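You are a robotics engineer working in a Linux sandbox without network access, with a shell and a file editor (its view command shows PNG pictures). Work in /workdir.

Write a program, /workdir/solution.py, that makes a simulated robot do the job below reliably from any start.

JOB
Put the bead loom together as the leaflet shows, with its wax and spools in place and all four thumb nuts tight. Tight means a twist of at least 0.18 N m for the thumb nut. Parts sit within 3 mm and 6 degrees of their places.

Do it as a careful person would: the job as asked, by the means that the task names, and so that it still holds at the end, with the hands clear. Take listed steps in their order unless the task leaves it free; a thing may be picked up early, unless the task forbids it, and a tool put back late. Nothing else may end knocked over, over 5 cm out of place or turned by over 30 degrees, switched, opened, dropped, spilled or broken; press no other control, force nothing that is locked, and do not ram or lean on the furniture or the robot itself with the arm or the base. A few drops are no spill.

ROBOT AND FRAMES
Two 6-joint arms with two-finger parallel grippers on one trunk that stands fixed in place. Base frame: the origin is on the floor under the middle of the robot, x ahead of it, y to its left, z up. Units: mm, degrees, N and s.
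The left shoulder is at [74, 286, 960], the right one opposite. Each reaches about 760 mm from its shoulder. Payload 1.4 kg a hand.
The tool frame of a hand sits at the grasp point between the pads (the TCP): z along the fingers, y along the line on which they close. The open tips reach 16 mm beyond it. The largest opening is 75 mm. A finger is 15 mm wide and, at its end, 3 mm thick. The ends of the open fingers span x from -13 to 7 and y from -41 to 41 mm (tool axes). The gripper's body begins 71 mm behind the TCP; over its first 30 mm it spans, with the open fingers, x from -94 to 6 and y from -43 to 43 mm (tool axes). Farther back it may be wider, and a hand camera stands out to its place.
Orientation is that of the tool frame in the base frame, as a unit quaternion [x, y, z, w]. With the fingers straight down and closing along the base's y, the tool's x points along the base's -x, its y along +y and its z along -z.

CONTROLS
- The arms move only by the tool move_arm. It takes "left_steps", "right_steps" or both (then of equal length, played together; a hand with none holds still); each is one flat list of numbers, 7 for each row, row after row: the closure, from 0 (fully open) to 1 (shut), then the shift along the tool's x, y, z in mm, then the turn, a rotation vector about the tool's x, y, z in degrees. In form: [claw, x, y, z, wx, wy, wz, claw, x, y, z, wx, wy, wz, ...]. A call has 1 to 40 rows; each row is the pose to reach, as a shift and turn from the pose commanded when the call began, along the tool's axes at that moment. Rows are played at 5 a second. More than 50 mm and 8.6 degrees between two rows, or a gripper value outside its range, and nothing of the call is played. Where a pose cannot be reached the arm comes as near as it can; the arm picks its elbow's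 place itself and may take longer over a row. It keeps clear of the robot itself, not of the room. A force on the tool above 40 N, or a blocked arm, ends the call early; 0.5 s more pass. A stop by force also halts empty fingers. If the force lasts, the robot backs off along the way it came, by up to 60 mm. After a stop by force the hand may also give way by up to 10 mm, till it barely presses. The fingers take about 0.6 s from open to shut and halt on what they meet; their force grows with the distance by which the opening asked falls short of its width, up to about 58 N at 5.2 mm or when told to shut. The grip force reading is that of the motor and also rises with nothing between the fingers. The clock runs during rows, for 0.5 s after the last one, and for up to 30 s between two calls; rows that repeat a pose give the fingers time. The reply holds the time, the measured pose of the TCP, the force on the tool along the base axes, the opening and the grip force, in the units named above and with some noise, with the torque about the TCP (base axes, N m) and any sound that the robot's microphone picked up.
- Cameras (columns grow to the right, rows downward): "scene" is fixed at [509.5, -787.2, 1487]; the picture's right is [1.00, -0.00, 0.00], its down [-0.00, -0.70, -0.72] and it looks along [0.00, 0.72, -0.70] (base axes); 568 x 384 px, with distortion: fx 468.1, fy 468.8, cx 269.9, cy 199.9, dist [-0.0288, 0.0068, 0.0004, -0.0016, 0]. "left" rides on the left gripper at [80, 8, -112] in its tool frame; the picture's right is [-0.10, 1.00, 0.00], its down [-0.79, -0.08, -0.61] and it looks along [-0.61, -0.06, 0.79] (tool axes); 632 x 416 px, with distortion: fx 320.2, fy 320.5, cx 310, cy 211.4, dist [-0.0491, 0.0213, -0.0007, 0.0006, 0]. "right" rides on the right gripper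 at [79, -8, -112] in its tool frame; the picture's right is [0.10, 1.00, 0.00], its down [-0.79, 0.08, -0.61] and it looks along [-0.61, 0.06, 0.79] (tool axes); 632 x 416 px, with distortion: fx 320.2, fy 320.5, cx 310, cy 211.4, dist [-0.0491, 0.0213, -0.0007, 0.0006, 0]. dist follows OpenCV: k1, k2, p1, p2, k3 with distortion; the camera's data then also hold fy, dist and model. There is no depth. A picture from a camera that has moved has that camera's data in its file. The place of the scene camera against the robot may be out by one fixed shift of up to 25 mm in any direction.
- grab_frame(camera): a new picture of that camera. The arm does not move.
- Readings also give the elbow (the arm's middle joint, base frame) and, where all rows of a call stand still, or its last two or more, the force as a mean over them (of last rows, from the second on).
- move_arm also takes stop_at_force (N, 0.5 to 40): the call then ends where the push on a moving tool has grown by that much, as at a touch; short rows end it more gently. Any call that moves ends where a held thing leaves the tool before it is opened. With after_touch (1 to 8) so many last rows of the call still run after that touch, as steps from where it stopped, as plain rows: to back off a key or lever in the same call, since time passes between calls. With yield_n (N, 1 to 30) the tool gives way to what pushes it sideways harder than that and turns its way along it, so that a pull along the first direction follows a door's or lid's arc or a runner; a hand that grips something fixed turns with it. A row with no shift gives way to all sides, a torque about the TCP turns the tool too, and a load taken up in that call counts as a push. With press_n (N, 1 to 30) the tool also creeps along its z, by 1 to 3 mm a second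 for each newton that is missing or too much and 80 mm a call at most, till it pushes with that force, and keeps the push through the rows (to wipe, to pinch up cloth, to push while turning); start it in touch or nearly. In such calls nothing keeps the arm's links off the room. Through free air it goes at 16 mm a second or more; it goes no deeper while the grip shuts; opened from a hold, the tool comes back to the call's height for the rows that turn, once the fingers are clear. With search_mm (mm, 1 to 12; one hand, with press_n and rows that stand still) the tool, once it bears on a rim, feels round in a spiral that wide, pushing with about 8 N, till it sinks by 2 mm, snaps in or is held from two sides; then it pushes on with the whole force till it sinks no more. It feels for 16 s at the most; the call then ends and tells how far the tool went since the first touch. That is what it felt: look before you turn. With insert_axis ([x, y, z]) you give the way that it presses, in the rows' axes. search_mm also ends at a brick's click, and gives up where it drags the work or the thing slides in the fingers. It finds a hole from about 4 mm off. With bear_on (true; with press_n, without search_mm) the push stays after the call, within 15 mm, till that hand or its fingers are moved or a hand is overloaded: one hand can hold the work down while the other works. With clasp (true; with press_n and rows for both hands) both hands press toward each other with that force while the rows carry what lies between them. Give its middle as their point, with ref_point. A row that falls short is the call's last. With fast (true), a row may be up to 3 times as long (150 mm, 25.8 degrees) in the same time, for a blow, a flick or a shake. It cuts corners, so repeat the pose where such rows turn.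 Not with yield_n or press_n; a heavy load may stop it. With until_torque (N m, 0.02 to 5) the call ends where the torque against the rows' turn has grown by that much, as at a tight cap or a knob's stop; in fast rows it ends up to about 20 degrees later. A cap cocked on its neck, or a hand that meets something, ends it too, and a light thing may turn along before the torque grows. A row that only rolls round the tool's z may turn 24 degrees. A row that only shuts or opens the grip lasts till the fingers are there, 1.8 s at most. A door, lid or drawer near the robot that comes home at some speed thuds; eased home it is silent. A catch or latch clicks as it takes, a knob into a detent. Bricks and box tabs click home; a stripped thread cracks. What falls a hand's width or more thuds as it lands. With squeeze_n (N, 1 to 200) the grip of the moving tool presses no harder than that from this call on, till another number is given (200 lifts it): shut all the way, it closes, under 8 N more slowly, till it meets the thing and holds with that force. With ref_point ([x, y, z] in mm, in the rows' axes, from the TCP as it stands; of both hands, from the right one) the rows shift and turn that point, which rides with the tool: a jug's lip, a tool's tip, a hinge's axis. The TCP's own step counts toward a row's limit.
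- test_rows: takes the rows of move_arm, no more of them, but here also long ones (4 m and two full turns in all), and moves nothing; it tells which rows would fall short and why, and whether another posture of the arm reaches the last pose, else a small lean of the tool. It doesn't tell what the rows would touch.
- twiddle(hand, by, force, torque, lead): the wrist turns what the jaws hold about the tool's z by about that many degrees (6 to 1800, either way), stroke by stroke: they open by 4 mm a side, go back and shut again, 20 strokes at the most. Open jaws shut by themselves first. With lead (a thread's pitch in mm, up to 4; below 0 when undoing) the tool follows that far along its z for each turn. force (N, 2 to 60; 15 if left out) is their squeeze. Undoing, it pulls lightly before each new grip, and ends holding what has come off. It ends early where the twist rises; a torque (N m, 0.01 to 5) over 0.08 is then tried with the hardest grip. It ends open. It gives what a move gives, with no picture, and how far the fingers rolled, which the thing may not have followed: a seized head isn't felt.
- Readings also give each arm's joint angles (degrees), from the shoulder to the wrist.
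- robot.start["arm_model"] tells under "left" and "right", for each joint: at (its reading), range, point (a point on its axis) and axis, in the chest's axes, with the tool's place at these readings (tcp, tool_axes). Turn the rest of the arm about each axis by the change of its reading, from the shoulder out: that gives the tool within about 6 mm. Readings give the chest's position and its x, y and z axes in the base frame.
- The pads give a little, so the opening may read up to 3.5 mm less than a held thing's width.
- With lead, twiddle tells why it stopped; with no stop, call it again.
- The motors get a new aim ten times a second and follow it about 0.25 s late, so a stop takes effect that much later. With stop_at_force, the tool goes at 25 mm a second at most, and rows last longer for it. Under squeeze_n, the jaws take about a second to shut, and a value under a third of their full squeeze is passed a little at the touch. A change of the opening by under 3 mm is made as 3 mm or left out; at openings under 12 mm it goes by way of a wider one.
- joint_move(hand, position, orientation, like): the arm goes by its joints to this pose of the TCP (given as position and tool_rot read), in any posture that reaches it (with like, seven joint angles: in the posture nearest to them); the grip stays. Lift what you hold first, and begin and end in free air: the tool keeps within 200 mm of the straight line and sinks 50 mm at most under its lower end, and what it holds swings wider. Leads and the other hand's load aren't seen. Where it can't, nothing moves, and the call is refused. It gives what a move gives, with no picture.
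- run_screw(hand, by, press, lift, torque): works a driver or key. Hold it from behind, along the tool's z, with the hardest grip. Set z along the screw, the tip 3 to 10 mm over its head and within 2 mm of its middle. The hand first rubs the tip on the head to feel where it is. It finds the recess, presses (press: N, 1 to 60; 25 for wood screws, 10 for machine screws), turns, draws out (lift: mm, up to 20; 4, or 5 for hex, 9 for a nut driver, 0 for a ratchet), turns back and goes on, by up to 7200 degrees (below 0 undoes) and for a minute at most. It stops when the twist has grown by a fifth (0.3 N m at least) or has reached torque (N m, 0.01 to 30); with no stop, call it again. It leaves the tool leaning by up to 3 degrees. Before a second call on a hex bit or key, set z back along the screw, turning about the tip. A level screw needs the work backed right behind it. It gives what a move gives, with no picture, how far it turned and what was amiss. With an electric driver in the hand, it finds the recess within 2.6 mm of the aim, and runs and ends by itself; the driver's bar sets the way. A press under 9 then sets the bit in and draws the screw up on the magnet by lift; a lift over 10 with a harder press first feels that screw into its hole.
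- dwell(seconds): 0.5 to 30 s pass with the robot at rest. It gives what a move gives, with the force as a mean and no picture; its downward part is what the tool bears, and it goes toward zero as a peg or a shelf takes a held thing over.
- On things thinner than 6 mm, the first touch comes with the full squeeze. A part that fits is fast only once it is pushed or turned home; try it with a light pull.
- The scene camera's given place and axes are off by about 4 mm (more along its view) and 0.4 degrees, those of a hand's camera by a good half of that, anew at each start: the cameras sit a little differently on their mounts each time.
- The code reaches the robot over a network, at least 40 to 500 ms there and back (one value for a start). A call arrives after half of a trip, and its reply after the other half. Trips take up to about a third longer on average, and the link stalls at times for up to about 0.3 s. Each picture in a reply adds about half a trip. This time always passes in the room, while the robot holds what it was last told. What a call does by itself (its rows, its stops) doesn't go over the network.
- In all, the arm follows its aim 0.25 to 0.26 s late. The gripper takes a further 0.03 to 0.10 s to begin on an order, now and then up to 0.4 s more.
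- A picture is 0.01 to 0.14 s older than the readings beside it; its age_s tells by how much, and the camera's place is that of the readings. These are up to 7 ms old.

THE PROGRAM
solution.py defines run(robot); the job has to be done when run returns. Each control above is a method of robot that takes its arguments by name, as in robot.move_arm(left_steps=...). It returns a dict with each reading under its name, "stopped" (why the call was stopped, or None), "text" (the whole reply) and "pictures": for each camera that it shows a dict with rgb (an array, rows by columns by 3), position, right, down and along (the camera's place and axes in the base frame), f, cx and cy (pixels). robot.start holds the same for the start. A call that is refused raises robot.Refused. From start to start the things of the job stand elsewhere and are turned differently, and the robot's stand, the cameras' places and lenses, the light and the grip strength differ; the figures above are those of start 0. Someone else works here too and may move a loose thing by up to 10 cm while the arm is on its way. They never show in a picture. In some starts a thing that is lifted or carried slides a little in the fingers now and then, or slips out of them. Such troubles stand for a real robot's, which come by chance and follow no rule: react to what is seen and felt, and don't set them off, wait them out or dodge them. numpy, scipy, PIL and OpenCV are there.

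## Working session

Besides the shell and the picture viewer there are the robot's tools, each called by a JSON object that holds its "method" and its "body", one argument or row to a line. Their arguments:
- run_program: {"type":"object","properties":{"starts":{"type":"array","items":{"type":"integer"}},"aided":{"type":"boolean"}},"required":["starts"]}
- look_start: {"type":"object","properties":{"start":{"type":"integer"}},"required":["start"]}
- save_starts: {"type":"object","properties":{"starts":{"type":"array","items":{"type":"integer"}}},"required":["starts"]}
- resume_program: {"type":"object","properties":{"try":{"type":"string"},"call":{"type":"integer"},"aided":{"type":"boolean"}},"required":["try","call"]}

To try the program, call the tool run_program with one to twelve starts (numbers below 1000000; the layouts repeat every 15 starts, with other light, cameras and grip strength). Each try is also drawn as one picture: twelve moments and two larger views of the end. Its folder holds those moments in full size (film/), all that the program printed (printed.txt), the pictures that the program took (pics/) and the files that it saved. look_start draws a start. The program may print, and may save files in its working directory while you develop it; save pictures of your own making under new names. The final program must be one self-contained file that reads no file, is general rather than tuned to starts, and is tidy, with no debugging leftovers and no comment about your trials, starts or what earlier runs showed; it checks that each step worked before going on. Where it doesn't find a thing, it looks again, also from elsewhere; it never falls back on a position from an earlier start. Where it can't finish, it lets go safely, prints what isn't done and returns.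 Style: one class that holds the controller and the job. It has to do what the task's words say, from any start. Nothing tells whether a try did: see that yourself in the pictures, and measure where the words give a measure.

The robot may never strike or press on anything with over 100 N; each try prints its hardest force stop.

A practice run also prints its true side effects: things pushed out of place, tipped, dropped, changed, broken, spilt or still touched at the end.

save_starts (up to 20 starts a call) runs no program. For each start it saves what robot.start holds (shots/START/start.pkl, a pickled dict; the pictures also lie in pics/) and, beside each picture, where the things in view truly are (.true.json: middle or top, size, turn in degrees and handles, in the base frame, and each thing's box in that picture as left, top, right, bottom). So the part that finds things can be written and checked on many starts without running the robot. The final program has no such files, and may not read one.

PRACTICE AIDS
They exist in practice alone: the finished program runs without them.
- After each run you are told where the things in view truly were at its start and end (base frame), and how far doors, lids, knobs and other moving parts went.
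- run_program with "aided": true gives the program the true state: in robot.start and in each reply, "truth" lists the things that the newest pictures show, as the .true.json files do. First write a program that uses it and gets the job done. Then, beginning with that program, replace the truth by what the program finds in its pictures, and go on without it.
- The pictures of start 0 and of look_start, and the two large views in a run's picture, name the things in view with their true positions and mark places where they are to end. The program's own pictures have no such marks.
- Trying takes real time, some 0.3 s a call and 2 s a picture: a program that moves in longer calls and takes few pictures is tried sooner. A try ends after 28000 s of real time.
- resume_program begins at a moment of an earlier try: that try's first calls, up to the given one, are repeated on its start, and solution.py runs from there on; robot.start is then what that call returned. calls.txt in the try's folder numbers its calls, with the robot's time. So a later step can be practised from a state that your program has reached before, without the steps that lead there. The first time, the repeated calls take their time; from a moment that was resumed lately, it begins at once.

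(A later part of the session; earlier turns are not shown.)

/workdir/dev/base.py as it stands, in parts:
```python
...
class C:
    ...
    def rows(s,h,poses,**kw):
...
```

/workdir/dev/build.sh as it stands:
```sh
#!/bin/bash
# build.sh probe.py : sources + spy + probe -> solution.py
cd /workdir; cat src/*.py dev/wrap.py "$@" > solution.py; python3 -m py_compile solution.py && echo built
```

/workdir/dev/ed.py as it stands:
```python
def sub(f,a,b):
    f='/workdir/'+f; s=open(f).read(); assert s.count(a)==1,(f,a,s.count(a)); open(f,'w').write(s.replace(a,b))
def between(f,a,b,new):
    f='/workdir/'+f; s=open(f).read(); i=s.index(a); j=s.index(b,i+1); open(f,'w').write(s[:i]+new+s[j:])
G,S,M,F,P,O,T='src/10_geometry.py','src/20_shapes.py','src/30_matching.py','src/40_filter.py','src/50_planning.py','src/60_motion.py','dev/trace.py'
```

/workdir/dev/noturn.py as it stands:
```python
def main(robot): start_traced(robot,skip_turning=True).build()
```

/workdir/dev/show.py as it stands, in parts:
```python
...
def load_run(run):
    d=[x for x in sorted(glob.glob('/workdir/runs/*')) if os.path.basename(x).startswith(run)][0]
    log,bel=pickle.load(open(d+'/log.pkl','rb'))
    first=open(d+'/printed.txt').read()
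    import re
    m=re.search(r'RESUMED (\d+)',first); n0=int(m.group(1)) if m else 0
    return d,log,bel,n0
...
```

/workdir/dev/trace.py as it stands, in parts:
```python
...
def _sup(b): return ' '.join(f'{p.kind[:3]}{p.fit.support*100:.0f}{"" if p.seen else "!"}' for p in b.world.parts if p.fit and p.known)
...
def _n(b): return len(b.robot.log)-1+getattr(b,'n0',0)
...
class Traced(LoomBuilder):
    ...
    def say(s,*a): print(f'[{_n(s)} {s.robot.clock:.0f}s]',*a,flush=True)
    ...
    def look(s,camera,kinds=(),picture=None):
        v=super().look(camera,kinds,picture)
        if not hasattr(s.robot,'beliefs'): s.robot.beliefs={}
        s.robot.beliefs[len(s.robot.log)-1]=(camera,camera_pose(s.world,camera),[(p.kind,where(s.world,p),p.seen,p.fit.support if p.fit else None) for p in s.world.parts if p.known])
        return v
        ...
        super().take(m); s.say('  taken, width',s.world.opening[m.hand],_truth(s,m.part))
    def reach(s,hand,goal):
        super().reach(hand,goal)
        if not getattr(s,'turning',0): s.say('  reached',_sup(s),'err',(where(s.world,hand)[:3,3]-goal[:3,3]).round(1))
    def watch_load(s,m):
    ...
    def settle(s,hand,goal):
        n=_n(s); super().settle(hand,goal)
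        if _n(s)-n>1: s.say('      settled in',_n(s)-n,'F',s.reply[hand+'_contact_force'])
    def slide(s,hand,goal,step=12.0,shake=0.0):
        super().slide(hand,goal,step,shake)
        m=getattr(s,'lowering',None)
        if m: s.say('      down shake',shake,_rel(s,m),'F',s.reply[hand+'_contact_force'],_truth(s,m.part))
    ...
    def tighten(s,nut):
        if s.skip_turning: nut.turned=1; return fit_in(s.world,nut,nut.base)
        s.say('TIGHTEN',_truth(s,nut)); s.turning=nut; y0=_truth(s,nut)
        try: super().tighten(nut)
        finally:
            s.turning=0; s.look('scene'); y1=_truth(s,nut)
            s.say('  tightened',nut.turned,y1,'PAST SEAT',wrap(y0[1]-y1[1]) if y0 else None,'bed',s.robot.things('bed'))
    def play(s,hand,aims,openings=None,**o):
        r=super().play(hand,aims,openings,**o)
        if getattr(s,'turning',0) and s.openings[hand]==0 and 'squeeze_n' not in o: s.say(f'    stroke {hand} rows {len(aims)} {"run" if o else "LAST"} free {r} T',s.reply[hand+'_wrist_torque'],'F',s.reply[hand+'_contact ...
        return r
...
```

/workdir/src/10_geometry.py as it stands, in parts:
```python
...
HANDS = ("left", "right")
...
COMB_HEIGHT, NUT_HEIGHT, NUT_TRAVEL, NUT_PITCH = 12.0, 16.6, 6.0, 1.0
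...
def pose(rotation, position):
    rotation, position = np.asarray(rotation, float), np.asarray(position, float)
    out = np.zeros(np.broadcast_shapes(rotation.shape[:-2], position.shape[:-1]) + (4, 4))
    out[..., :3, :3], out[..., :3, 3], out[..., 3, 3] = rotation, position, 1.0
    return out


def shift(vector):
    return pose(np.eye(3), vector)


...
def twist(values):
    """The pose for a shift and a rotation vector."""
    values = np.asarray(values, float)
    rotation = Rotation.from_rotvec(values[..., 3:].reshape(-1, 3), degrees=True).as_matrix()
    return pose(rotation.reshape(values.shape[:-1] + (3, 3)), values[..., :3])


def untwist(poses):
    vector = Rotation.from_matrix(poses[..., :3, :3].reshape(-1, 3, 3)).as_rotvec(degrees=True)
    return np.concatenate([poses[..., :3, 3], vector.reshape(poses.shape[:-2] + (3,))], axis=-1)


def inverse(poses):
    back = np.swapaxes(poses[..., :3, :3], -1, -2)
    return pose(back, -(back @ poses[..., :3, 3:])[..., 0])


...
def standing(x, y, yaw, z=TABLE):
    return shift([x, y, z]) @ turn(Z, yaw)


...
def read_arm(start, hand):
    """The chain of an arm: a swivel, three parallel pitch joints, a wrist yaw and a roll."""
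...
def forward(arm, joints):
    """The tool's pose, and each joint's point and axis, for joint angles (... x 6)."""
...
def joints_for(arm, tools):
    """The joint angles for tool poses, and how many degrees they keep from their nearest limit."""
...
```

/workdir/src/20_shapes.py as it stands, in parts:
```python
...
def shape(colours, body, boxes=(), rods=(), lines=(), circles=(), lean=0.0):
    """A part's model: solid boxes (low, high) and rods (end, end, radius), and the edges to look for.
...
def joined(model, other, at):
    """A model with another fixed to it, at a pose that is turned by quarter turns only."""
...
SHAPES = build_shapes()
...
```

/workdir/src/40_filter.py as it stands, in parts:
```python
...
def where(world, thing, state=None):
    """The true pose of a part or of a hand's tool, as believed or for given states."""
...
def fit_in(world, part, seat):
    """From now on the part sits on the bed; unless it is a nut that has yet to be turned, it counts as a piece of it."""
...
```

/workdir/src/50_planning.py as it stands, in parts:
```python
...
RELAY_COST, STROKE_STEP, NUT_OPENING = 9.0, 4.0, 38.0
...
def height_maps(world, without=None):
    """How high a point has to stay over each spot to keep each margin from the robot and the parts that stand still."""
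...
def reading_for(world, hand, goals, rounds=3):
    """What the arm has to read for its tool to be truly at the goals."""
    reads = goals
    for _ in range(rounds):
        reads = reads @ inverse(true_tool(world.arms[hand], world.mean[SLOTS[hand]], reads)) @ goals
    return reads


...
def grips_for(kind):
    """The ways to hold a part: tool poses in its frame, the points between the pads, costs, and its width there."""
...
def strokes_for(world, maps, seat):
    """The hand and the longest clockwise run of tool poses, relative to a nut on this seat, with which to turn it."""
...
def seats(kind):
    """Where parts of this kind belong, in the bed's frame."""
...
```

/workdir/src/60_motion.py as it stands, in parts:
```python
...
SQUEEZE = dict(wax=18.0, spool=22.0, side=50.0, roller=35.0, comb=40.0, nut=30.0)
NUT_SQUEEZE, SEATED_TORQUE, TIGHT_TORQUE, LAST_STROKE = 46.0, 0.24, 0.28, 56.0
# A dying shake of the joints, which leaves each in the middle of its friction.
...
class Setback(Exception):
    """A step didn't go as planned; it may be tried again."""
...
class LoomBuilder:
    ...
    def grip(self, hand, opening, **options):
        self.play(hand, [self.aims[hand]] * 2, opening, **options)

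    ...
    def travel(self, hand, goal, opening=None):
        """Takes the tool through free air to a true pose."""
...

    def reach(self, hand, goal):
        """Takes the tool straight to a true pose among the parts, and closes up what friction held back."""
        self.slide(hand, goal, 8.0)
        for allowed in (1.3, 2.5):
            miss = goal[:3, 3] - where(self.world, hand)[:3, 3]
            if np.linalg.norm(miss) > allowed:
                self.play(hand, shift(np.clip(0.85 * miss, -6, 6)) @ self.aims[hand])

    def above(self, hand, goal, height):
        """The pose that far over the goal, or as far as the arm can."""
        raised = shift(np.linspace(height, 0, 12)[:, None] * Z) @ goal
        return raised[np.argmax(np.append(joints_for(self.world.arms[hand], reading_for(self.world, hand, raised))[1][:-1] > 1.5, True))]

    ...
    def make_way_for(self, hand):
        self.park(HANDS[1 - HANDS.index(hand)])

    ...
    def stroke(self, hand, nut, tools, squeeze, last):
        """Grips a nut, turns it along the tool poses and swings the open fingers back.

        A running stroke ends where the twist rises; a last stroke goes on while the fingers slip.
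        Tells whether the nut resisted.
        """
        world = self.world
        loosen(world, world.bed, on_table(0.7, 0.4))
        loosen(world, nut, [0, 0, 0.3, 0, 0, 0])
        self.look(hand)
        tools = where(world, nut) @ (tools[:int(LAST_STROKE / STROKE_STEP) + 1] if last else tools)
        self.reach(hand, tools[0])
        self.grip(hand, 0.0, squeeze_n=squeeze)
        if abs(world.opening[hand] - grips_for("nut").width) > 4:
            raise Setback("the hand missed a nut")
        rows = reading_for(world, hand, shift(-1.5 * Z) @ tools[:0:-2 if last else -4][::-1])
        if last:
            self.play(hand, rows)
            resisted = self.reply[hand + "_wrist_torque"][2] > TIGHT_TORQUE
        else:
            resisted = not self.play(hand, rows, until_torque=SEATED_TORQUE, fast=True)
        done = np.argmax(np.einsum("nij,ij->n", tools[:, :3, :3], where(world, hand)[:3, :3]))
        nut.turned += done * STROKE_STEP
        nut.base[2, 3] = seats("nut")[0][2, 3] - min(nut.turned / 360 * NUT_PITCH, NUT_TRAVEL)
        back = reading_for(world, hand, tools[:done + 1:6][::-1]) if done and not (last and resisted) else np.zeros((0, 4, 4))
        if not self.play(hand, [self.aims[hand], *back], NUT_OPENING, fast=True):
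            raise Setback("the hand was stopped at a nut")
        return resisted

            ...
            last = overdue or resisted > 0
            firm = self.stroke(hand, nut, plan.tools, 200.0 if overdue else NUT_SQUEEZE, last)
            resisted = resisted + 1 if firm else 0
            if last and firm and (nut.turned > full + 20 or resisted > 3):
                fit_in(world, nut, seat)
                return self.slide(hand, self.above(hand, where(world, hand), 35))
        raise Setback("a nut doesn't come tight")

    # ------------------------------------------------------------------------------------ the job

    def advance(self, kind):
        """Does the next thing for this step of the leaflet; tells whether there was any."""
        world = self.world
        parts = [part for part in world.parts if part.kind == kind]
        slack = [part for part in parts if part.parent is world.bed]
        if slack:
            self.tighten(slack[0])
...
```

```bash
cd /workdir/dev && cat > j5.py <<'EOF'
from show import *
from scipy.optimize import least_squares
def series(run,start):
    d,log,bel,n0=load_run(run)
    arms={h:read_arm(log[0][2],h) for h in HANDS} if not n0 else None
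    rd=lambda r,h: pose(Rotation.from_quat(r[h+'_tool_rot']).as_matrix(),r[h+'_position'])
    if n0:
        ck=pickle.load(open('/workdir/runs/015_start5/ck_376.pkl','rb')); aims=dict(ck['aims']); arms=ck['world'].arms
    else: aims={h:rd(log[0][2],h) for h in HANDS}
    out=[]; hist={h:[joints_for(arms[h],aims[h])[0]] for h in HANDS}
    for i,(name,k,r) in enumerate(log[1:],1):
        if name!='move_arm': continue
        h='left' if 'left_steps' in k else 'right'; rows=np.array(k[h+'_steps']).reshape(-1,7)
        A=aims[h]@twist(rows[:,1:]); aims[h]=A[-1]; arm=arms[h]
        hist[h]=(hist[h]+list(joints_for(arm,A)[0]))[-14:]
        if 'press_n' in k: print('press at',i+n0); break
        if r['stopped'] or 'out of reach' in r['text']: aims[h]=rd(r,h); hist[h]=[joints_for(arm,aims[h])[0]]
        elif rows[-1,0]<.99 and np.abs(rows[:,1:]).max()>0.01 and len(hist[h])==14:
            R=rd(r,h); q=joints_for(arm,R)[0]; _,pts,axes=forward(arm,q)
            J=np.radians(np.c_[np.cross(axes,R[:3,3]-pts),axes*57.3].T)
            out.append(Record(i=i+n0,h=h,n=len(rows),c=np.array(hist[h]),q=q,J=J,e=np.r_[(R-A[-1])[:3,3],R[:3,:3]@untwist(inverse(A[-1])@R)[3:]]))
    return out
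def state(C,d):
    p=np.zeros((len(C),6))
    for k in range(1,C.shape[1]): p=np.clip(p+(C[:,k]-C[:,k-1])/d,-1,1)
    return p
if __name__=='__main__':
  for runs,h in ((('018',),'right'),(('015',),'right'),(('015',),'left'),(('011',),'left'),(('011',),'right'),(('010',),'left'),(('010',),'right')):
    try: S=[s for r in runs for s in series(r,5) if s.h==h]
    except Exception as e: print(runs,e); continue
    if len(S)<10: continue
    C=np.array([s.c for s in S]); J=np.array([s.J for s in S]); E=np.array([s.e for s in S]); el=np.array([s.q[2] for s in S])
    W=np.r_[1,1,1,3,3,3]
    res=lambda p:E-np.einsum('nij,nj->ni',J,p[6:12]-p[:6]*state(C,np.abs(p[:6])*p[12]))
    p=least_squares(lambda p:(res(p)*W).ravel(),np.r_[[.3]*6,[0]*6,1],loss='soft_l1').x; print(runs,h,len(S),p)
    for lo,hi in ((0,42),(42,60),(60,80),(80,180)):
        g=(el>lo)&(el<=hi)
        if g.sum()>3: print('   ',lo,hi,g.sum(),'raw mean',E[g,:3].mean(0),'sd',E[g,:3].std(0),'model mean',res(p)[g,:3].mean(0),'sd',res(p)[g,:3].std(0))
EOF
python3 j5.py 2>&1 | tail -50
```

```text
('018',) right 209 [ 0.3   0.33  0.18  0.1   0.17  0.18  0.07  0.1   0.09 -0.01  0.08 -0.54  1.71]
    0 42 4 raw mean [-0.96  1.11  1.41] sd [0.59 0.86 2.1 ] model mean [-0.26 -0.33  1.82] sd [0.5  0.16 1.89]
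    42 60 64 raw mean [-1.9   1.57 -0.05] sd [1.45 1.75 2.08] model mean [-1.13  0.05  0.12] sd [1.1  0.83 1.48]
    60 80 15 raw mean [ 0.23 -0.61 -3.56] sd [1.   1.16 1.84] model mean [ 0.72  0.77 -0.64] sd [1.   1.3  1.86]
    80 180 126 raw mean [ 0.   -0.19 -1.71] sd [1.65 1.51 2.23] model mean [ 0.41 -0.41  0.14] sd [1.37 1.2  1.65]
('015',) right 144 [ 0.08  0.37  0.18  0.23  0.15  0.2  -0.11  0.04  0.21 -0.12  0.06 -0.01  1.46]
    0 42 7 raw mean [ 0.41 -2.3  -1.61] sd [1.72 2.96 2.22] model mean [ 0.35 -1.   -0.86] sd [1.2  2.86 2.6 ]
    42 60 21 raw mean [-0.18 -0.71  1.01] sd [1.42 1.22 2.98] model mean [-0.16  0.46  0.16] sd [1.06 0.91 2.78]
    60 80 8 raw mean [-0.24 -1.11 -0.01] sd [1.07 1.19 3.72] model mean [ 0.06 -0.15  0.43] sd [1.07 0.9  1.06]
    80 180 108 raw mean [ 0.06 -1.16 -0.58] sd [1.05 1.22 2.45] model mean [ 0.23 -0.22 -0.04] sd [0.82 1.02 1.11]
('011',) too many values to unpack (expected 2)
('011',) too many values to unpack (expected 2)
('010',) too many values to unpack (expected 2)
('010',) too many values to unpack (expected 2)
```

```bash
cd /workdir/dev && cat > /tmp/e.py <<'EOF'
from ed import *
between(O,'    def reach(self, hand, goal):','    def above(','''    def reach(self, hand, goal, leeway=1.5):
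        """Takes the tool straight down to a true pose among the parts; where friction holds it off, it comes down anew."""
        self.slide(hand, goal, 8.0)
        for allowed in (leeway, 2.8, 3.5):
            miss = goal[:3, 3] - where(self.world, hand)[:3, 3]
            if np.linalg.norm(miss) > allowed:
                self.play(hand, shift(np.clip(0.85 * miss, -6, 6) + np.outer([6, 6, 0], Z)) @ self.aims[hand])

''')
between(O,'        self.reach(hand, tools[0])\n        self.grip(hand, 0.0, squeeze_n=squeeze)','    # ------------------------------------------------------------------------------------ the job','''        self.reach(hand, tools[0], 2.8)
        self.grip(hand, 0.0, squeeze_n=squeeze)
        rows, resisted = reading_for(world, hand, shift(-1.5 * Z) @ tools[:0:-2 if last else -4][::-1]), False
        if abs(world.opening[hand] - grips_for("nut").width) < 4:
            through = self.play(hand, rows) if last else self.play(hand, rows, until_torque=SEATED_TORQUE, fast=True)
            resisted = through and self.reply[hand + "_wrist_torque"][2] > TIGHT_TORQUE if last else not through
        done = np.argmax(np.einsum("nij,ij->n", tools[:, :3, :3], where(world, hand)[:3, :3]))
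        nut.turned += done * STROKE_STEP
        nut.base[2, 3] = seats("nut")[0][2, 3] - min(nut.turned / 360 * NUT_PITCH, NUT_TRAVEL)
        back = reading_for(world, hand, shift(6 * Z) @ tools[:done + 1:6][::-1])
        if not self.play(hand, [self.aims[hand], *back], NUT_OPENING, fast=True):
            raise Setback("the hand was stopped at a nut")
        return resisted

    def tighten(self, nut):
        """Runs a nut down its stud and draws it tight; both the count of its turns and the twist have to show that."""
        world, full = self.world, 360 * NUT_TRAVEL / NUT_PITCH
        seat = standing(*nut.base[:2, 3], 0, seats("nut")[0][2, 3] - NUT_TRAVEL)
        plan = strokes_for(world, height_maps(world, nut), where(world, world.bed) @ seat)
        hand, span, resisted = plan.hand, (len(plan.tools) - 1) * STROKE_STEP, 0
        if span < 36:
            raise Setback("a nut can't be reached for turning")
        self.make_way_for(hand)
        self.travel(hand, self.above(hand, where(world, nut) @ plan.tools[0], 30), NUT_OPENING)
        self.look(hand)
        self.settle(hand, self.above(hand, where(world, nut) @ plan.tools[0], 14))
        for number in range(10 + int(1.2 * max(full - nut.turned, 0) / span)):
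            overdue = nut.turned > full + 200
            last = resisted > 0 or (overdue and number % 2 == 1)
            resisted = resisted + 1 if self.stroke(hand, nut, plan.tools, 200.0 if overdue else NUT_SQUEEZE, last) else 0
            if last and resisted and (nut.turned > full + 20 or resisted > 3):
                fit_in(world, nut, seat)
                return self.slide(hand, self.above(hand, where(world, hand), 30))
        raise Setback("a nut doesn't come tight")

''')
sub(O,'46.0, 0.24, 0.28, 56.0','46.0, 0.24, 0.26, 56.0')
sub(T,'''    def reach(s,hand,goal):
        super().reach(hand,goal)
        if not getattr(s,'turning',0): s.say('  reached',_sup(s),'err',(where(s.world,hand)[:3,3]-goal[:3,3]).round(1))''','''    def reach(s,hand,goal,*a):
        n=_n(s); super().reach(hand,goal,*a)
        s.say('  reached in',_n(s)-n,_sup(s),'err',(where(s.world,hand)[:3,3]-goal[:3,3]).round(1),'elbow %.0f'%joints_for(s.world.arms[hand],s.world.read[hand])[0][2])''')
sub(T,'''        if s.skip_turning: nut.turned=1; return fit_in(s.world,nut,nut.base)
''','')
sub(T,'''    def play(s,hand,aims''','''    def stroke(s,hand,nut,tools,squeeze,last):
        nut.strokes=getattr(nut,'strokes',0)+1
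        if s.skip_turning and nut.strokes>2: nut.turned=2300; return True
        return super().stroke(hand,nut,tools,squeeze,last)
    def play(s,hand,aims''')
sub(T,'''        try: super().tighten(nut)
''','''        try:
            super().tighten(nut)
            if s.skip_turning:
                w=s.world; nut.base=nut.base@shift(5*Z); w.bed.model=SHAPES['bed']
                for p in w.fitted: w.bed.model=joined(w.bed.model,p.model,p.base)
''')
EOF
PYTHONPATH=. python3 /tmp/e.py; cd .. && dev/build.sh dev/trace.py dev/noturn.py; cat dev/p2.py; cd dev; time python3 p2.py
```

```text
built
from lib import *
import itertools
def scene(s):
    w=new_world(start_of(s)); T=layout(s)
    L=[[KIND[t['name']],true_pose(t)] for t in T if t['name'] in KIND and t['name']!='leaflet']
    import os
    return w,L,T
for s in map(int,sys.argv[1:]) if len(sys.argv)>1 else range(15):
    w,L,T=scene(s); t0=time.time()
    lf=[t for t in T if t['name']=='leaflet']
    if lf:
        t=lf[0]; P=standing(*t['centre'][:2],t['yaw'])@shift([0,-67,0]); L.append(['leaflet',P])
    bed=[P for k,P in L if k=='bed'][0]; print('== layout',s,'leaflet',bool(lf))
    for kind in ENTRY:
        parts=[e for e in L if e[0]==kind]; free=[bed@x for x in seats(kind)]; G=grips_for(kind); out=[]
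        while parts:
            maps=height_maps(w,L)
            put={(h,j):putting(w,h,kind,x,maps,ENTRY[kind]+8) for h in HANDS for j,x in enumerate(free)}
            take={}
            for i,e in enumerate(parts):
                mw=height_maps(w,[o for o in L if o is not e])
                for h in HANDS: take[h,i]=taking(w,h,kind,e[1],maps,mw)
            D=np.array([[[(take[h,i].costs+put[h,j].costs).min() for h in HANDS] for j in range(len(free))] for i in range(len(parts))])
            C=np.minimum(D.min(2),40)
            perm=min(itertools.permutations(range(len(free)),len(parts)),key=lambda p:sum(C[i,j] for i,j in enumerate(p)))
            i,j=min(enumerate(perm),key=lambda ij:C[ij]); h=HANDS[D[i,j].argmin()]; g=(take[h,i].costs+put[h,j].costs).argmin()
            if C[i,j]<40:
                U=take[h,i].tools[g]; y=U[:3,1]
                out.append(f'{h[0]} c{C[i,j]:.1f} l{tilt(G.poses[g]):.0f} o{G.pads[g][0]:.0f}'+(f' k{np.degrees(np.arcsin(y[2])):.0f} y{np.degrees(np.arcsin(y[0])):.0f}' if kind in('side','comb') else ''))
            else: out.append(f'RELAY take {[round(take[h,i].costs.min(),1) for h in HANDS]} put {[round(put[h,j].costs.min(),1) for h in HANDS]} at {parts[i][1][:2,3]}')
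            if kind=='nut':
                st=strokes_for(w,maps,free[j]); out[-1]+=f' [{st.hand} {len(st.tools)*4} l{tilt(st.tools[0]) if st.hand else 0:.0f}]'
            parts.pop(i)[1]=free.pop(j)
        print('  ',kind,' | '.join(out))
    print('   t',round(time.time()-t0,1))
== layout 0 leaflet False
   wax r c0.8 l0 o0
   spool r c1.1 l20 o0 | r c1.3 l26 o0
   side l c1.1 l14 o-22 k0 y-0 | l c1.2 l20 o-22 k0 y0
   roller l c0.4 l0 o0 | l c0.5 l0 o0
   comb r c6.5 l50 o0 k0 y-30 | r c12.6 l50 o0 k0 y-52
   nut r c0.4 l0 o0 [left 244 l0] | r c0.5 l0 o0 [right 240 l0] | l c0.5 l0 o0 [left 240 l0] | r c5.1 l55 o0 [right 144 l28]
   t 5.3
== layout 1 leaflet False
   wax l c1.1 l20 o0
   spool l c0.4 l0 o0 | l c1.0 l20 o0
   side l c3.3 l10 o22 k-16 y0 | r c5.4 l50 o-22 k-16 y0
   roller l c0.5 l8 o0 | l c0.5 l8 o0
   comb l c0.7 l8 o0 k0 y0 | r c3.0 l50 o0 k0 y-0
   nut l c0.4 l0 o0 [left 244 l0] | l c0.4 l0 o0 [left 244 l0] | l c0.6 l0 o0 [left 244 l0] | l c0.6 l0 o0 [left 240 l0]
   t 5.3
== layout 2 leaflet False
   wax r c1.6 l32 o0
   spool r c0.9 l20 o0 | r c2.0 l38 o0
   side l c1.2 l20 o-22 k0 y-0 | l c2.1 l38 o-22 k0 y0
   roller l c0.4 l0 o0 | l c0.5 l0 o0
   comb r c2.3 l38 o-14 k0 y0 | r c6.6 l50 o0 k0 y30
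   nut l c0.6 l0 o0 [left 240 l0] | r c0.6 l0 o0 [left 244 l0] | r c0.8 l10 o0 [right 240 l0] | r c1.6 l32 o0 [right 136 l36]
   t 5.1
== layout 3 leaflet True
   wax r c0.9 l20 o0
   spool l c0.8 l10 o0 | r c2.8 l50 o0
   side l c0.9 l14 o-22 k0 y-0 | l c2.9 l50 o-22 k0 y0
   roller l c0.4 l10 o0 | l c0.5 l0 o0
   comb r c1.3 l26 o0 k0 y0 | r c1.8 l32 o0 k0 y0
   nut l c0.5 l0 o0 [left 240 l0] | l c0.5 l0 o0 [left 244 l0] | r c0.6 l0 o0 [right 232 l10] | r c1.4 l32 o0 [right 112 l36]
   t 5.5
== layout 4 leaflet False
   wax r c0.9 l14 o0
   spool r c0.6 l0 o0 | r c1.2 l26 o0
   side l c0.7 l14 o22 k0 y-0 | l c3.0 l50 o-22 k0 y0
   roller l c0.3 l0 o0 | l c0.5 l0 o0
   comb r c3.3 l44 o0 k0 y0 | r c4.3 l44 o0 k0 y15
   nut r c0.4 l0 o0 [right 244 l0] | r c0.5 l0 o0 [left 244 l0] | l c0.6 l0 o0 [left 244 l0] | r c1.9 l38 o0 [right 232 l10]
   t 5.5
== layout 5 leaflet False
   wax r c1.3 l26 o0
   spool r c0.4 l0 o0 | r c1.0 l20 o0
   side r c1.7 l32 o-22 k0 y0 | r c4.3 l20 o22 k16 y0
   roller l c0.7 l14 o0 | r c0.8 l14 o0
   comb r c0.5 l8 o0 k0 y-0 | r c0.9 l14 o0 k0 y0
   nut r c0.4 l0 o0 [right 240 l0] | r c0.5 l0 o0 [right 244 l0] | r c0.5 l0 o0 [right 244 l0] | r c1.0 l20 o0 [right 148 l28]
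   t 5.2
== layout 6 leaflet False
   wax l c0.4 l0 o0
   spool l c0.5 l0 o0 | r c1.3 l26 o0
   side l c3.1 l10 o22 k16 y0 | r c4.8 l38 o-22 k-16 y-0
   roller l c0.5 l8 o0 | l c0.5 l8 o0
   comb r c1.5 l26 o0 k0 y0 | l c4.6 l38 o14 k0 y15
   nut l c0.5 l0 o0 [left 244 l0] | l c0.6 l0 o0 [left 240 l0] | l c0.8 l10 o0 [left 200 l10] | r c0.9 l10 o0 [left 244 l0]
   t 5.3
== layout 7 leaflet False
   wax r c0.8 l10 o0
   spool r c0.6 l0 o0 | l c0.8 l0 o0
   side r c2.8 l38 o-22 k-8 y0 | l c4.0 l20 o-22 k-16 y-0
   roller l c0.4 l0 o0 | l c0.5 l8 o0
   comb r c0.9 l20 o0 k0 y0 | r c1.8 l32 o0 k0 y-0
   nut r c0.5 l0 o0 [right 240 l0] | l c0.6 l0 o0 [left 240 l0] | l c0.6 l0 o0 [left 244 l0] | r c2.1 l38 o0 [right 144 l20]
   t 5.0
== layout 8 leaflet False
   wax l c0.7 l0 o0
   spool l c0.7 l0 o0 | r c1.2 l26 o0
   side l c4.1 l0 o22 k16 y0 | l c5.0 l55 o-22 k8 y0
   roller l c0.5 l8 o0 | l c0.5 l8 o0
   comb r c1.3 l26 o0 k0 y0 | l c1.6 l32 o0 k0 y-0
   nut l c0.4 l0 o0 [left 244 l0] | l c0.5 l0 o0 [left 244 l0] | l c0.6 l0 o0 [left 244 l0] | l c1.0 l20 o0 [left 208 l10]
   t 5.4
== layout 9 leaflet False
   wax l c0.5 l0 o0
   spool l c0.4 l0 o0 | l c0.6 l0 o0
   side l c1.2 l0 o22 k-8 y-0 | l c2.5 l32 o-22 k8 y0
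   roller l c0.4 l0 o0 | l c0.4 l0 o0
   comb r c1.2 l26 o0 k0 y0 | l c5.3 l50 o-14 k0 y15
   nut l c0.4 l0 o0 [left 248 l0] | l c0.5 l0 o0 [left 244 l0] | l c0.6 l0 o0 [left 244 l0] | l c1.0 l20 o0 [left 240 l0]
   t 5.4
== layout 10 leaflet False
   wax r c0.7 l0 o0
   spool r c0.8 l10 o0 | r c0.9 l10 o0
   side l c0.6 l14 o22 k0 y0 | l c1.7 l32 o-22 k0 y-0
   roller l c0.4 l0 o0 | l c0.5 l10 o0
   comb r c1.2 l26 o0 k0 y0 | l c4.8 l50 o-28 k0 y-0
   nut l c0.5 l0 o0 [left 244 l0] | r c0.5 l0 o0 [left 244 l0] | r c0.6 l0 o0 [right 244 l0] | r c1.4 l26 o0 [left 148 l28]
   t 5.5
== layout 11 leaflet False
   wax r c0.5 l0 o0
   spool r c0.4 l0 o0 | r c0.7 l10 o0
   side r c0.8 l8 o22 k0 y-0 | l c1.5 l20 o-22 k0 y0
   roller l c0.4 l0 o0 | l c0.5 l8 o0
   comb r c0.5 l8 o0 k0 y0 | r c4.4 l44 o0 k0 y-15
   nut r c0.4 l0 o0 [right 244 l0] | r c0.5 l0 o0 [right 240 l0] | r c0.6 l10 o0 [left 244 l0] | l c0.8 l14 o0 [left 244 l0]
   t 5.4
== layout 12 leaflet False
   wax l c0.5 l0 o0
   spool r c0.7 l10 o0 | l c1.4 l26 o0
   side r c2.9 l44 o-22 k0 y-0 | l c3.0 l8 o22 k16 y-0
   roller l c0.5 l8 o0 | l c0.6 l8 o0
   comb r c0.8 l14 o0 k0 y-0 | r c2.7 l44 o-14 k0 y0
   nut l c0.4 l0 o0 [left 244 l0] | r c0.5 l0 o0 [right 244 l0] | r c1.0 l20 o0 [right 140 l20] | l c1.0 l20 o0 [left 240 l0]
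   t 5.2
== layout 13 leaflet False
   wax r c0.3 l0 o0
   spool r c0.4 l0 o0 | r c0.4 l0 o0
   side r c0.6 l0 o22 k0 y0 | r c1.4 l20 o22 k0 y-0
   roller r c0.4 l0 o0 | r c0.4 l0 o0
   comb r c0.4 l8 o0 k0 y-0 | r c0.8 l14 o0 k0 y0
   nut r c0.4 l0 o0 [right 244 l0] | r c0.5 l0 o0 [right 252 l0] | r c0.5 l10 o0 [right 244 l0] | r c0.6 l10 o0 [right 244 l0]
   t 5.4
== layout 14 leaflet False
   wax r c1.1 l20 o0
   spool r c0.8 l10 o0 | r c1.3 l26 o0
   side r c3.9 l26 o-22 k-16 y-0 | l c5.9 l14 o-22 k-23 y-0
   roller l c0.5 l8 o0 | l c0.5 l8 o0
   comb r c0.9 l20 o0 k0 y0 | r c2.0 l38 o0 k0 y-0
   nut r c0.5 l0 o0 [right 240 l0] | l c0.5 l0 o0 [left 240 l0] | l c0.5 l0 o0 [left 244 l0] | l c2.3 l44 o0 [left 128 l28]
   t 5.1
real	1m20.271s
user	1m18.635s
sys	0m0.616s
```

{"method": "run_program", "body": {
  "starts": [0],
  "aided": true
}}

```text
start 0: the program ran to its end; ended at 812 s after 381 calls; force stops 0; side effects: none; picture: runs/020_start0/film.png
truly, at the start (base frame, mm): loom bed middle [443.0, -31.0, 784.0], turned -47.0 degrees; thread wax middle [547.0, -338.0, 750.0], turned -150.0 degrees; warp spool middle [621.0, -196.0, 760.0], turned -11.0 degrees; loom side middle [507.0, 104.0, 763.0], turned 126.0 degrees; warp roller middle [222.0, 193.0, 763.0], turned -70.0 degrees; comb bar middle [729.0, -364.0, 749.0], turned -179.0 degrees; warp spool middle [603.0, -286.0, 760.0], turned -105.0 degrees; loom side middle [540.0, 189.0, 763.0], turned -46.0 degrees; warp roller middle [243.0, 136.0, 763.0], turned -70.0 degrees; comb bar middle [671.0, -89.0, 749.0], turned -132.0 degrees; thumb nut middle [299.0, -42.0, 748.0], turned -47.0 degrees; thumb nut middle [310.0, -118.0, 748.0], turned 111.0 degrees; thumb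 nut middle [448.0, -235.0, 748.0], turned 70.0 degrees; thumb nut middle [760.0, -183.0, 748.0], turned -40.0 degrees; roller rest middle [232.0, 165.0, 753.0], turned -70.0 degrees
truly, at the end (base frame, mm): loom bed middle [443.0, -31.0, 784.0], turned -47.0 degrees; thread wax middle [443.0, -32.0, 768.0], turned -113.0 degrees; warp spool middle [476.0, -67.0, 778.0], turned 0.0 degrees; loom side middle [406.0, -65.0, 781.0], turned 133.0 degrees; warp roller middle [222.0, 192.0, 763.0], turned -70.0 degrees; comb bar middle [729.0, -364.0, 749.0], turned -179.0 degrees; warp spool middle [409.0, 5.0, 778.0], turned -68.0 degrees; loom side middle [479.0, 3.0, 781.0], turned -47.0 degrees; warp roller middle [522.0, -117.0, 789.0], turned -47.0 degrees; comb bar middle [671.0, -89.0, 749.0], turned -132.0 degrees; thumb nut middle [299.0, -42.0, 748.0], turned -47.0 degrees; thumb nut middle [310.0, -118.0, 748.0], turned 111.0 degrees; thumb nut middle [448.0, -235.0, 748.0], turned 70.0 degrees; thumb nut middle [760.0, -183.0, 748.0], turned -40.0 degrees; sealed bead pot middle [389.0, 615.0, 779.0], turned -45.0 degrees; sealed bead pot middle [460.0, 559.0, 779.0], turned -45.0 degrees
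 263s] TAKE roller right cost 2.3 lean 0 grip [-23.   0.   7.] askew [-0.  0.] at [242. 138. 762.] -> seat [118.   0.] true ([243.0, 136.0, 763.0], -70.0, 8)
        align 0.35 -> 0.48 [ 1.   0.2  1.1 -0.2  0.3 -0.1] 690
[163 282s]   reached in 2 bed57 res19! rol13! rol38 err [-0.9  0.6 -1.3] elbow 62
[166 285s]     load 0.42/223* 0.41/223 0.41/223  in hand [ 1.3 -0.1  2.7  0.  -0.4 -0.2] rel [-34.1 376.4  10. ] a22.4 bed 0.58 ([242.0, 135.0, 799.0], -70.0, 8)
[166 285s]   taken, width 25.2 ([242.0, 135.0, 799.0], -70.0, 8)
[168 291s]     load 0.47/227* 0.49/223 0.49/225  in hand [ 0.6 -0.1  3.2 -0.  -0.2 -0.2] rel [-0.2 -1.  57.5] a0.5 bed 0.69 ([522.0, -118.0, 846.0], -47.0, 1)
[170 294s]     load 0.45/229* 0.47/225 0.47/223  in hand [ 0.4 -0.1  3.4 -0.   0.  -0.2] rel [-1.4  0.1 37. ] a0.6 bed 0.69 ([521.0, -118.0, 825.0], -48.0, 1)
[171 297s]       down shake 0.0 [ 0.4 -0.2 32.3] a0.0 F [1.4, 1.3, -0.5] ([522.0, -117.0, 821.0], -47.0, 2)
[172 298s]       down shake 0.0 [ 0.7 -0.1 28.8] a0.1 F [2.1, 1.6, -0.1] ([523.0, -117.0, 817.0], -47.0, 2)
[173 299s]       down shake 0.0 [ 0.7 -0.6 26.7] a0.2 F [0.3, 0.5, 0.2] ([523.0, -117.0, 815.0], -47.0, 2)
[174 300s]       down shake 0.0 [-1.5  0.5 20.7] a0.2 F [2.2, 0.9, -0.8] ([520.0, -118.0, 809.0], -47.0, 2)
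[175 301s]       down shake 0.0 [ 0.6 -0.1 11.7] a0.3 F [0.8, -0.4, 0.1] ([523.0, -117.0, 800.0], -47.0, 2)
[176 302s]       down shake 0.0 [ 1.1 -0.4  2.3] a0.1 F [2.0, 0.0, -0.2] ([523.0, -117.0, 791.0], -47.0, 2)
[177 303s]       down shake 0.0 [ 0.2 -0.   0.4] a0.1 F [-9.0, -5.8, 1.9] ([522.0, -117.0, 789.0], -47.0, 2)
[180 306s]   released bed65 com69 nut73 ([522.0, -117.0, 789.0], -47.0, 3) bed [([443.0, -31.0, 784.0], -47.0, 0)]
[180 306s] CHECKPOINT roller
[180 306s] TAKE roller left cost 0.9 lean 0 grip [-13.   0.   7.] askew [-0.  0.] at [221. 196. 763.] -> seat [-118.    0.] true ([222.0, 192.0, 763.0], -70.0, 9)
        align 0.31 -> 0.46 [-1.7 -3.8  0.5  0.4  0.   0.1] 563
Setback: the roller isn't where it was.
[185 321s]       settled in 2 F [0.4, 0.3, -0.4]
[185 321s] CHECKPOINT roller
        align 0.44 -> 0.53 [-0.1 -1.3  1.6 -0.2  0.3  0.2] 180
Setback: a roller can't be found.
[249 474s] CHECKPOINT roller
        align 0.40 -> 0.53 [ 3.7  2.2  0.2  0.5 -0.9 -0.4] 68
Setback: a roller can't be found.
[313 644s] CHECKPOINT roller
Giving up: a roller can't be found.
Not done: 1 x roller not in place; 2 x comb not in place; 4 x nut not in place; 4 x nut not tight.
real time 699 cpu 102
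```

```bash
cd /workdir && cut -c1-220 runs/020_start0/printed.txt | grep -v "down shake" | head -90; cd dev; python3 show.py 020 159,161,182,184 1.4
```

```text
        align 0.42 -> 0.62 [ 4.1 -0.5  1.5  0.1  0.2 -0.3] 523
        align 0.51 -> 0.67 [ 1.  -0.7  0.9  0.2  0.2  0. ] 512
[16 32s] SURVEY [('bed', 442, -31), ('leaflet', 621, 180), ('rest', 232, 167), ('side', 507, 104), ('side', 542, 190), ('comb', 728, -368), ('comb', 671, -90), ('roller', 222, 195), ('roller', 242, 139), ('spool', 601, -
[16 32s] CHECKPOINT wax
[16 32s] TAKE wax right cost 1.1 lean 14 grip [-5.  0. 26.] askew  at [ 545. -341.  740.] -> seat [0. 0.] true ([547.0, -338.0, 750.0], -150.0, 0)
        align 0.39 -> 0.73 [ 2.7  0.7  2.9 -0.2 -0.2 -0.4] 316
[22 43s]   reached in 2 com81 com79 spo72 wax72 err [1.2 0.6 1.2] elbow 72
[25 48s]     load 0.73/119* 0.75/119 0.75/119  in hand [-0.8 -0.1  1.7  0.2 -0.2 -0. ] rel [ 296.6 -135.1   25.2] a0.2 bed 0.74 ([545.0, -338.0, 792.0], -150.0, 1)
[25 48s]   taken, width 31.1 ([545.0, -338.0, 792.0], -150.0, 1)
        align 0.52 -> 0.67 [ 2.6 -0.6 -1.5  0.  -0.   0.1] 527
[27 52s]     load 0.74/119* 0.74/119 0.74/118  in hand [-1.  -0.   1.7  0.4  0.  -0. ] rel [-1.   2.4 36.8] a0.3 bed 0.71 ([443.0, -29.0, 805.0], -113.0, 0)
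[29 56s]     load 0.75/120* 0.75/119 0.75/119  in hand [-1.1  0.   1.5  0.5  0.4  0. ] rel [-0.1 -1.6 13.7] a0.8 bed 0.72 ([441.0, -32.0, 782.0], -113.0, 1)
[36 64s]   released bed73 res76 sid75 sid59 com77 ([443.0, -32.0, 768.0], -113.0, 0) bed [([443.0, -31.0, 784.0], -47.0, 0)]
[36 64s] CHECKPOINT spool
[36 64s] TAKE spool right cost 1.7 lean 20 grip [-6.  0. 36.] askew  at [ 601. -289.  740.] -> seat [-49.   0.] true ([603.0, -286.0, 760.0], -105.0, 0)
[42 75s]   reached in 2 bed75 com79 com80 spo73 spo76 err [-0.2  0.3 -0.5] elbow 58
[45 80s]     load 0.36/127 0.62/124* 0.62/124  in hand [ 1.5 -0.1  3.3 -0.2 -0.6 -0. ] rel [345.8 -54.5  50.5] a0.7 bed 0.58 ([602.0, -285.0, 828.0], -105.0, 0)
[45 80s]   taken, width 25.8 ([602.0, -285.0, 828.0], -105.0, 0)
[47 85s]     load 0.59/123* 0.59/124 0.60/122  in hand [ 1.3 -0.1  3.5 -0.2 -0.6 -0. ] rel [ 1.9 -2.  46.5] a0.4 bed 0.72 ([409.0, 2.0, 825.0], -69.0, 1)
[49 89s]     load 0.62/123* 0.59/123 0.60/123  in hand [ 1.2 -0.1  3.5 -0.3 -0.5  0. ] rel [-0.5  0.5 32.2] a0.2 bed 0.71 ([409.0, 5.0, 811.0], -68.0, 1)
[57 100s]   released bed71 res81 sid72 sid64 com75 rol52 ([409.0, 5.0, 778.0], -68.0, 0) bed [([443.0, -31.0, 784.0], -47.0, 0)]
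[57 100s] CHECKPOINT spool
[57 100s] TAKE spool right cost 1.9 lean 26 grip [-6.  0. 36.] askew  at [ 619. -198.  740.] -> seat [49.  0.] true ([621.0, -196.0, 760.0], -11.0, 0)
Setback: the spool stands elsewhere.
[64 116s]       settled in 3 F [14.0, 3.4, 1.9]
[64 116s] CHECKPOINT spool
[64 116s] TAKE spool right cost 2.5 lean 38 grip [-7.  0. 36.] askew  at [ 675. -236.  740.] -> seat [49.  0.] true ([677.0, -233.0, 760.0], -13.0, 0)
[70 125s]   reached in 2 com78 com80 spo72 nut71 err [-1.2 -0.8 -0.8] elbow 56
[73 129s]     load 0.46/126 0.71/122* 0.71/121  in hand [ 2.7  0.1  3.9  0.2 -1.6  0. ] rel [258.9  32.4  38.9] a0.6 bed None ([673.0, -234.0, 817.0], -13.0, 1)
[73 129s]   taken, width 25.8 ([673.0, -234.0, 817.0], -13.0, 1)
[75 133s]     load 0.67/121* 0.68/121 0.53/119  in hand [ 2.8  0.1  3.9  0.3 -1.7  0. ] rel [-4.4  2.5 48.8] a0.1 bed 0.64 ([474.0, -62.0, 827.0], 0.0, 2)
[77 139s]       settled in 2 F [-0.7, -0.7, -0.8]
[78 139s]     load 0.64/121* 0.63/122 0.63/122  in hand [ 2.9  0.1  3.9  0.4 -1.6  0. ] rel [ 0.  -0.3 29.3] a0.4 bed 0.62 ([474.0, -68.0, 808.0], 0.0, 2)
[88 152s]   released bed68 sid77 sid71 com76 com78 nut59 ([476.0, -67.0, 778.0], 0.0, 0) bed [([443.0, -31.0, 784.0], -47.0, 0)]
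[88 152s] CHECKPOINT side
[88 152s] TAKE side left cost 1.4 lean 14 grip [-27.   0.  39.] askew [0. 0.] at [506. 104. 740.] -> seat [  0. -50.] true ([507.0, 104.0, 763.0], 126.0, 0)
[95 170s]   reached in 2 bed55 sid78 sid74 com57 nut53 nut53 err [ 0.6 -0.2  0.5] elbow 76
[98 174s]     load 0.80/150* 0.80/151 0.79/210  in hand [-0.1 -0.  -0.9  0.2  0.8  0.1] rel [-61.2 187.7  43.6] a6.8 bed 0.57 ([502.0, 106.0, 827.0], 126.0, 2)
[98 174s]   taken, width 17.7 ([502.0, 106.0, 827.0], 126.0, 2)
[100 177s]     load 0.81/151* 0.81/150 0.80/211  in hand [ 0.1 -0.  -0.9  0.2  0.7  0.1] rel [-1.4 -1.3 91.5] a1.1 bed 0.63 ([404.0, -65.0, 874.0], 133.0, 0)
[103 185s]       settled in 3 F [-1.4, 0.2, -2.3]
[104 185s]     load 0.82/151* 0.82/151 0.79/153  in hand [ 0.2 -0.  -0.9  0.2  0.7  0.1] rel [-1.1  0.2 80.1] a0.2 bed 0.61 ([405.0, -64.0, 862.0], 133.0, 1)
[107 190s]     load 0.82/151* 0.82/151 0.79/154  in hand [ 0.2 -0.  -0.9  0.2  0.7  0.1] rel [-0.9 -0.2 73.5] a0.1 bed 0.59 ([405.0, -64.0, 856.0], 133.0, 1)
[110 194s]     load 0.82/151* 0.82/149 0.82/207  in hand [ 0.2 -0.  -0.9  0.2  0.7  0.1] rel [-0.6  1.2 68.9] a0.2 bed 0.59 ([407.0, -64.0, 851.0], 133.0, 1)
[113 198s]     load 0.82/151* 0.82/151 0.78/213  in hand [ 0.1 -0.  -0.8  0.2  0.7  0.1] rel [-0.8 -0.2 60.7] a0.3 bed 0.59 ([406.0, -65.0, 843.0], 133.0, 1)
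[124 214s]   released bed64 com75 nut67 nut68 ([406.0, -65.0, 781.0], 133.0, 0) bed [([443.0, -31.0, 784.0], -47.0, 0)]
[124 214s] CHECKPOINT side
[124 214s] TAKE side left cost 1.5 lean 20 grip [-28.   0.  39.] askew [0. 0.] at [541. 190. 740.] -> seat [ 0. 50.] true ([540.0, 189.0, 763.0], -46.0, 0)
[128 223s]       settled in 2 F [-3.1, 0.5, -0.9]
[131 226s]   reached in 2 bed53 sid78 err [ 1.2 -0.1  1.8] elbow 82
[134 230s]     load 0.78/190* 0.79/188 0.78/188  in hand [-0.4  0.  -1.4 -0.  -0.   0.2] rel [-101.6  167.3   45.1] a2.1 bed 0.55 ([534.0, 191.0, 827.0], -46.0, 2)
[134 230s]   taken, width 17.7 ([534.0, 191.0, 827.0], -46.0, 2)
[136 233s]     load 0.78/188* 0.79/189 0.79/188  in hand [-0.4  0.  -1.3 -0.  -0.   0.2] rel [-7.6 -1.3 89.3] a1.5 bed 0.65 ([473.0, 7.0, 870.0], -48.0, 2)
[139 242s]       settled in 3 F [2.3, -1.7, -1.8]
[140 242s]     load 0.80/188* 0.79/188 0.80/190  in hand [-0.4  0.1 -1.3 -0.  -0.   0.2] rel [-0.3  1.  76.5] a0.5 bed 0.65 ([479.0, 4.0, 858.0], -47.0, 1)
[153 258s]     load 0.78/183* 0.78/184 0.78/183  in hand [-0.5  0.  -1.2 -0.   0.1  0.3] rel [ 0.   0.1 -0. ] a0.3 bed 0.61 ([479.0, 3.0, 781.0], -47.0, 0)
[156 263s]   released bed65 com64 com73 nut63 nut65 ([479.0, 3.0, 781.0], -47.0, 0) bed [([443.0, -31.0, 784.0], -47.0, 0)]
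[156 263s] CHECKPOINT roller
[156 263s] TAKE roller right cost 2.3 lean 0 grip [-23.   0.   7.] askew [-0.  0.] at [242. 138. 762.] -> seat [118.   0.] true ([243.0, 136.0, 763.0], -70.0, 8)
        align 0.35 -> 0.48 [ 1.   0.2  1.1 -0.2  0.3 -0.1] 690
[163 282s]   reached in 2 bed57 res19! rol13! rol38 err [-0.9  0.6 -1.3] elbow 62
[166 285s]     load 0.42/223* 0.41/223 0.41/223  in hand [ 1.3 -0.1  2.7  0.  -0.4 -0.2] rel [-34.1 376.4  10. ] a22.4 bed 0.58 ([242.0, 135.0, 799.0], -70.0, 8)
[166 285s]   taken, width 25.2 ([242.0, 135.0, 799.0], -70.0, 8)
[168 291s]     load 0.47/227* 0.49/223 0.49/225  in hand [ 0.6 -0.1  3.2 -0.  -0.2 -0.2] rel [-0.2 -1.  57.5] a0.5 bed 0.69 ([522.0, -118.0, 846.0], -47.0, 1)
[170 294s]     load 0.45/229* 0.47/225 0.47/223  in hand [ 0.4 -0.1  3.4 -0.   0.  -0.2] rel [-1.4  0.1 37. ] a0.6 bed 0.69 ([521.0, -118.0, 825.0], -48.0, 1)
[180 306s]   released bed65 com69 nut73 ([522.0, -117.0, 789.0], -47.0, 3) bed [([443.0, -31.0, 784.0], -47.0, 0)]
[180 306s] CHECKPOINT roller
[180 306s] TAKE roller left cost 0.9 lean 0 grip [-13.   0.   7.] askew [-0.  0.] at [221. 196. 763.] -> seat [-118.    0.] true ([222.0, 192.0, 763.0], -70.0, 9)
        align 0.31 -> 0.46 [-1.7 -3.8  0.5  0.4  0.   0.1] 563
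Setback: the roller isn't where it was.
[185 321s]       settled in 2 F [0.4, 0.3, -0.4]
[185 321s] CHECKPOINT roller
        align 0.44 -> 0.53 [-0.1 -1.3  1.6 -0.2  0.3  0.2] 180
Setback: a roller can't be found.
[249 474s] CHECKPOINT roller
        align 0.40 -> 0.53 [ 3.7  2.2  0.2  0.5 -0.9 -0.4] 68
Setback: a roller can't be found.
[313 644s] CHECKPOINT roller
Giving up: a roller can't be found.
Not done: 1 x roller not in place; 2 x comb not in place; 4 x nut not in place; 4 x nut not tight.
real time 699 cpu 102
```

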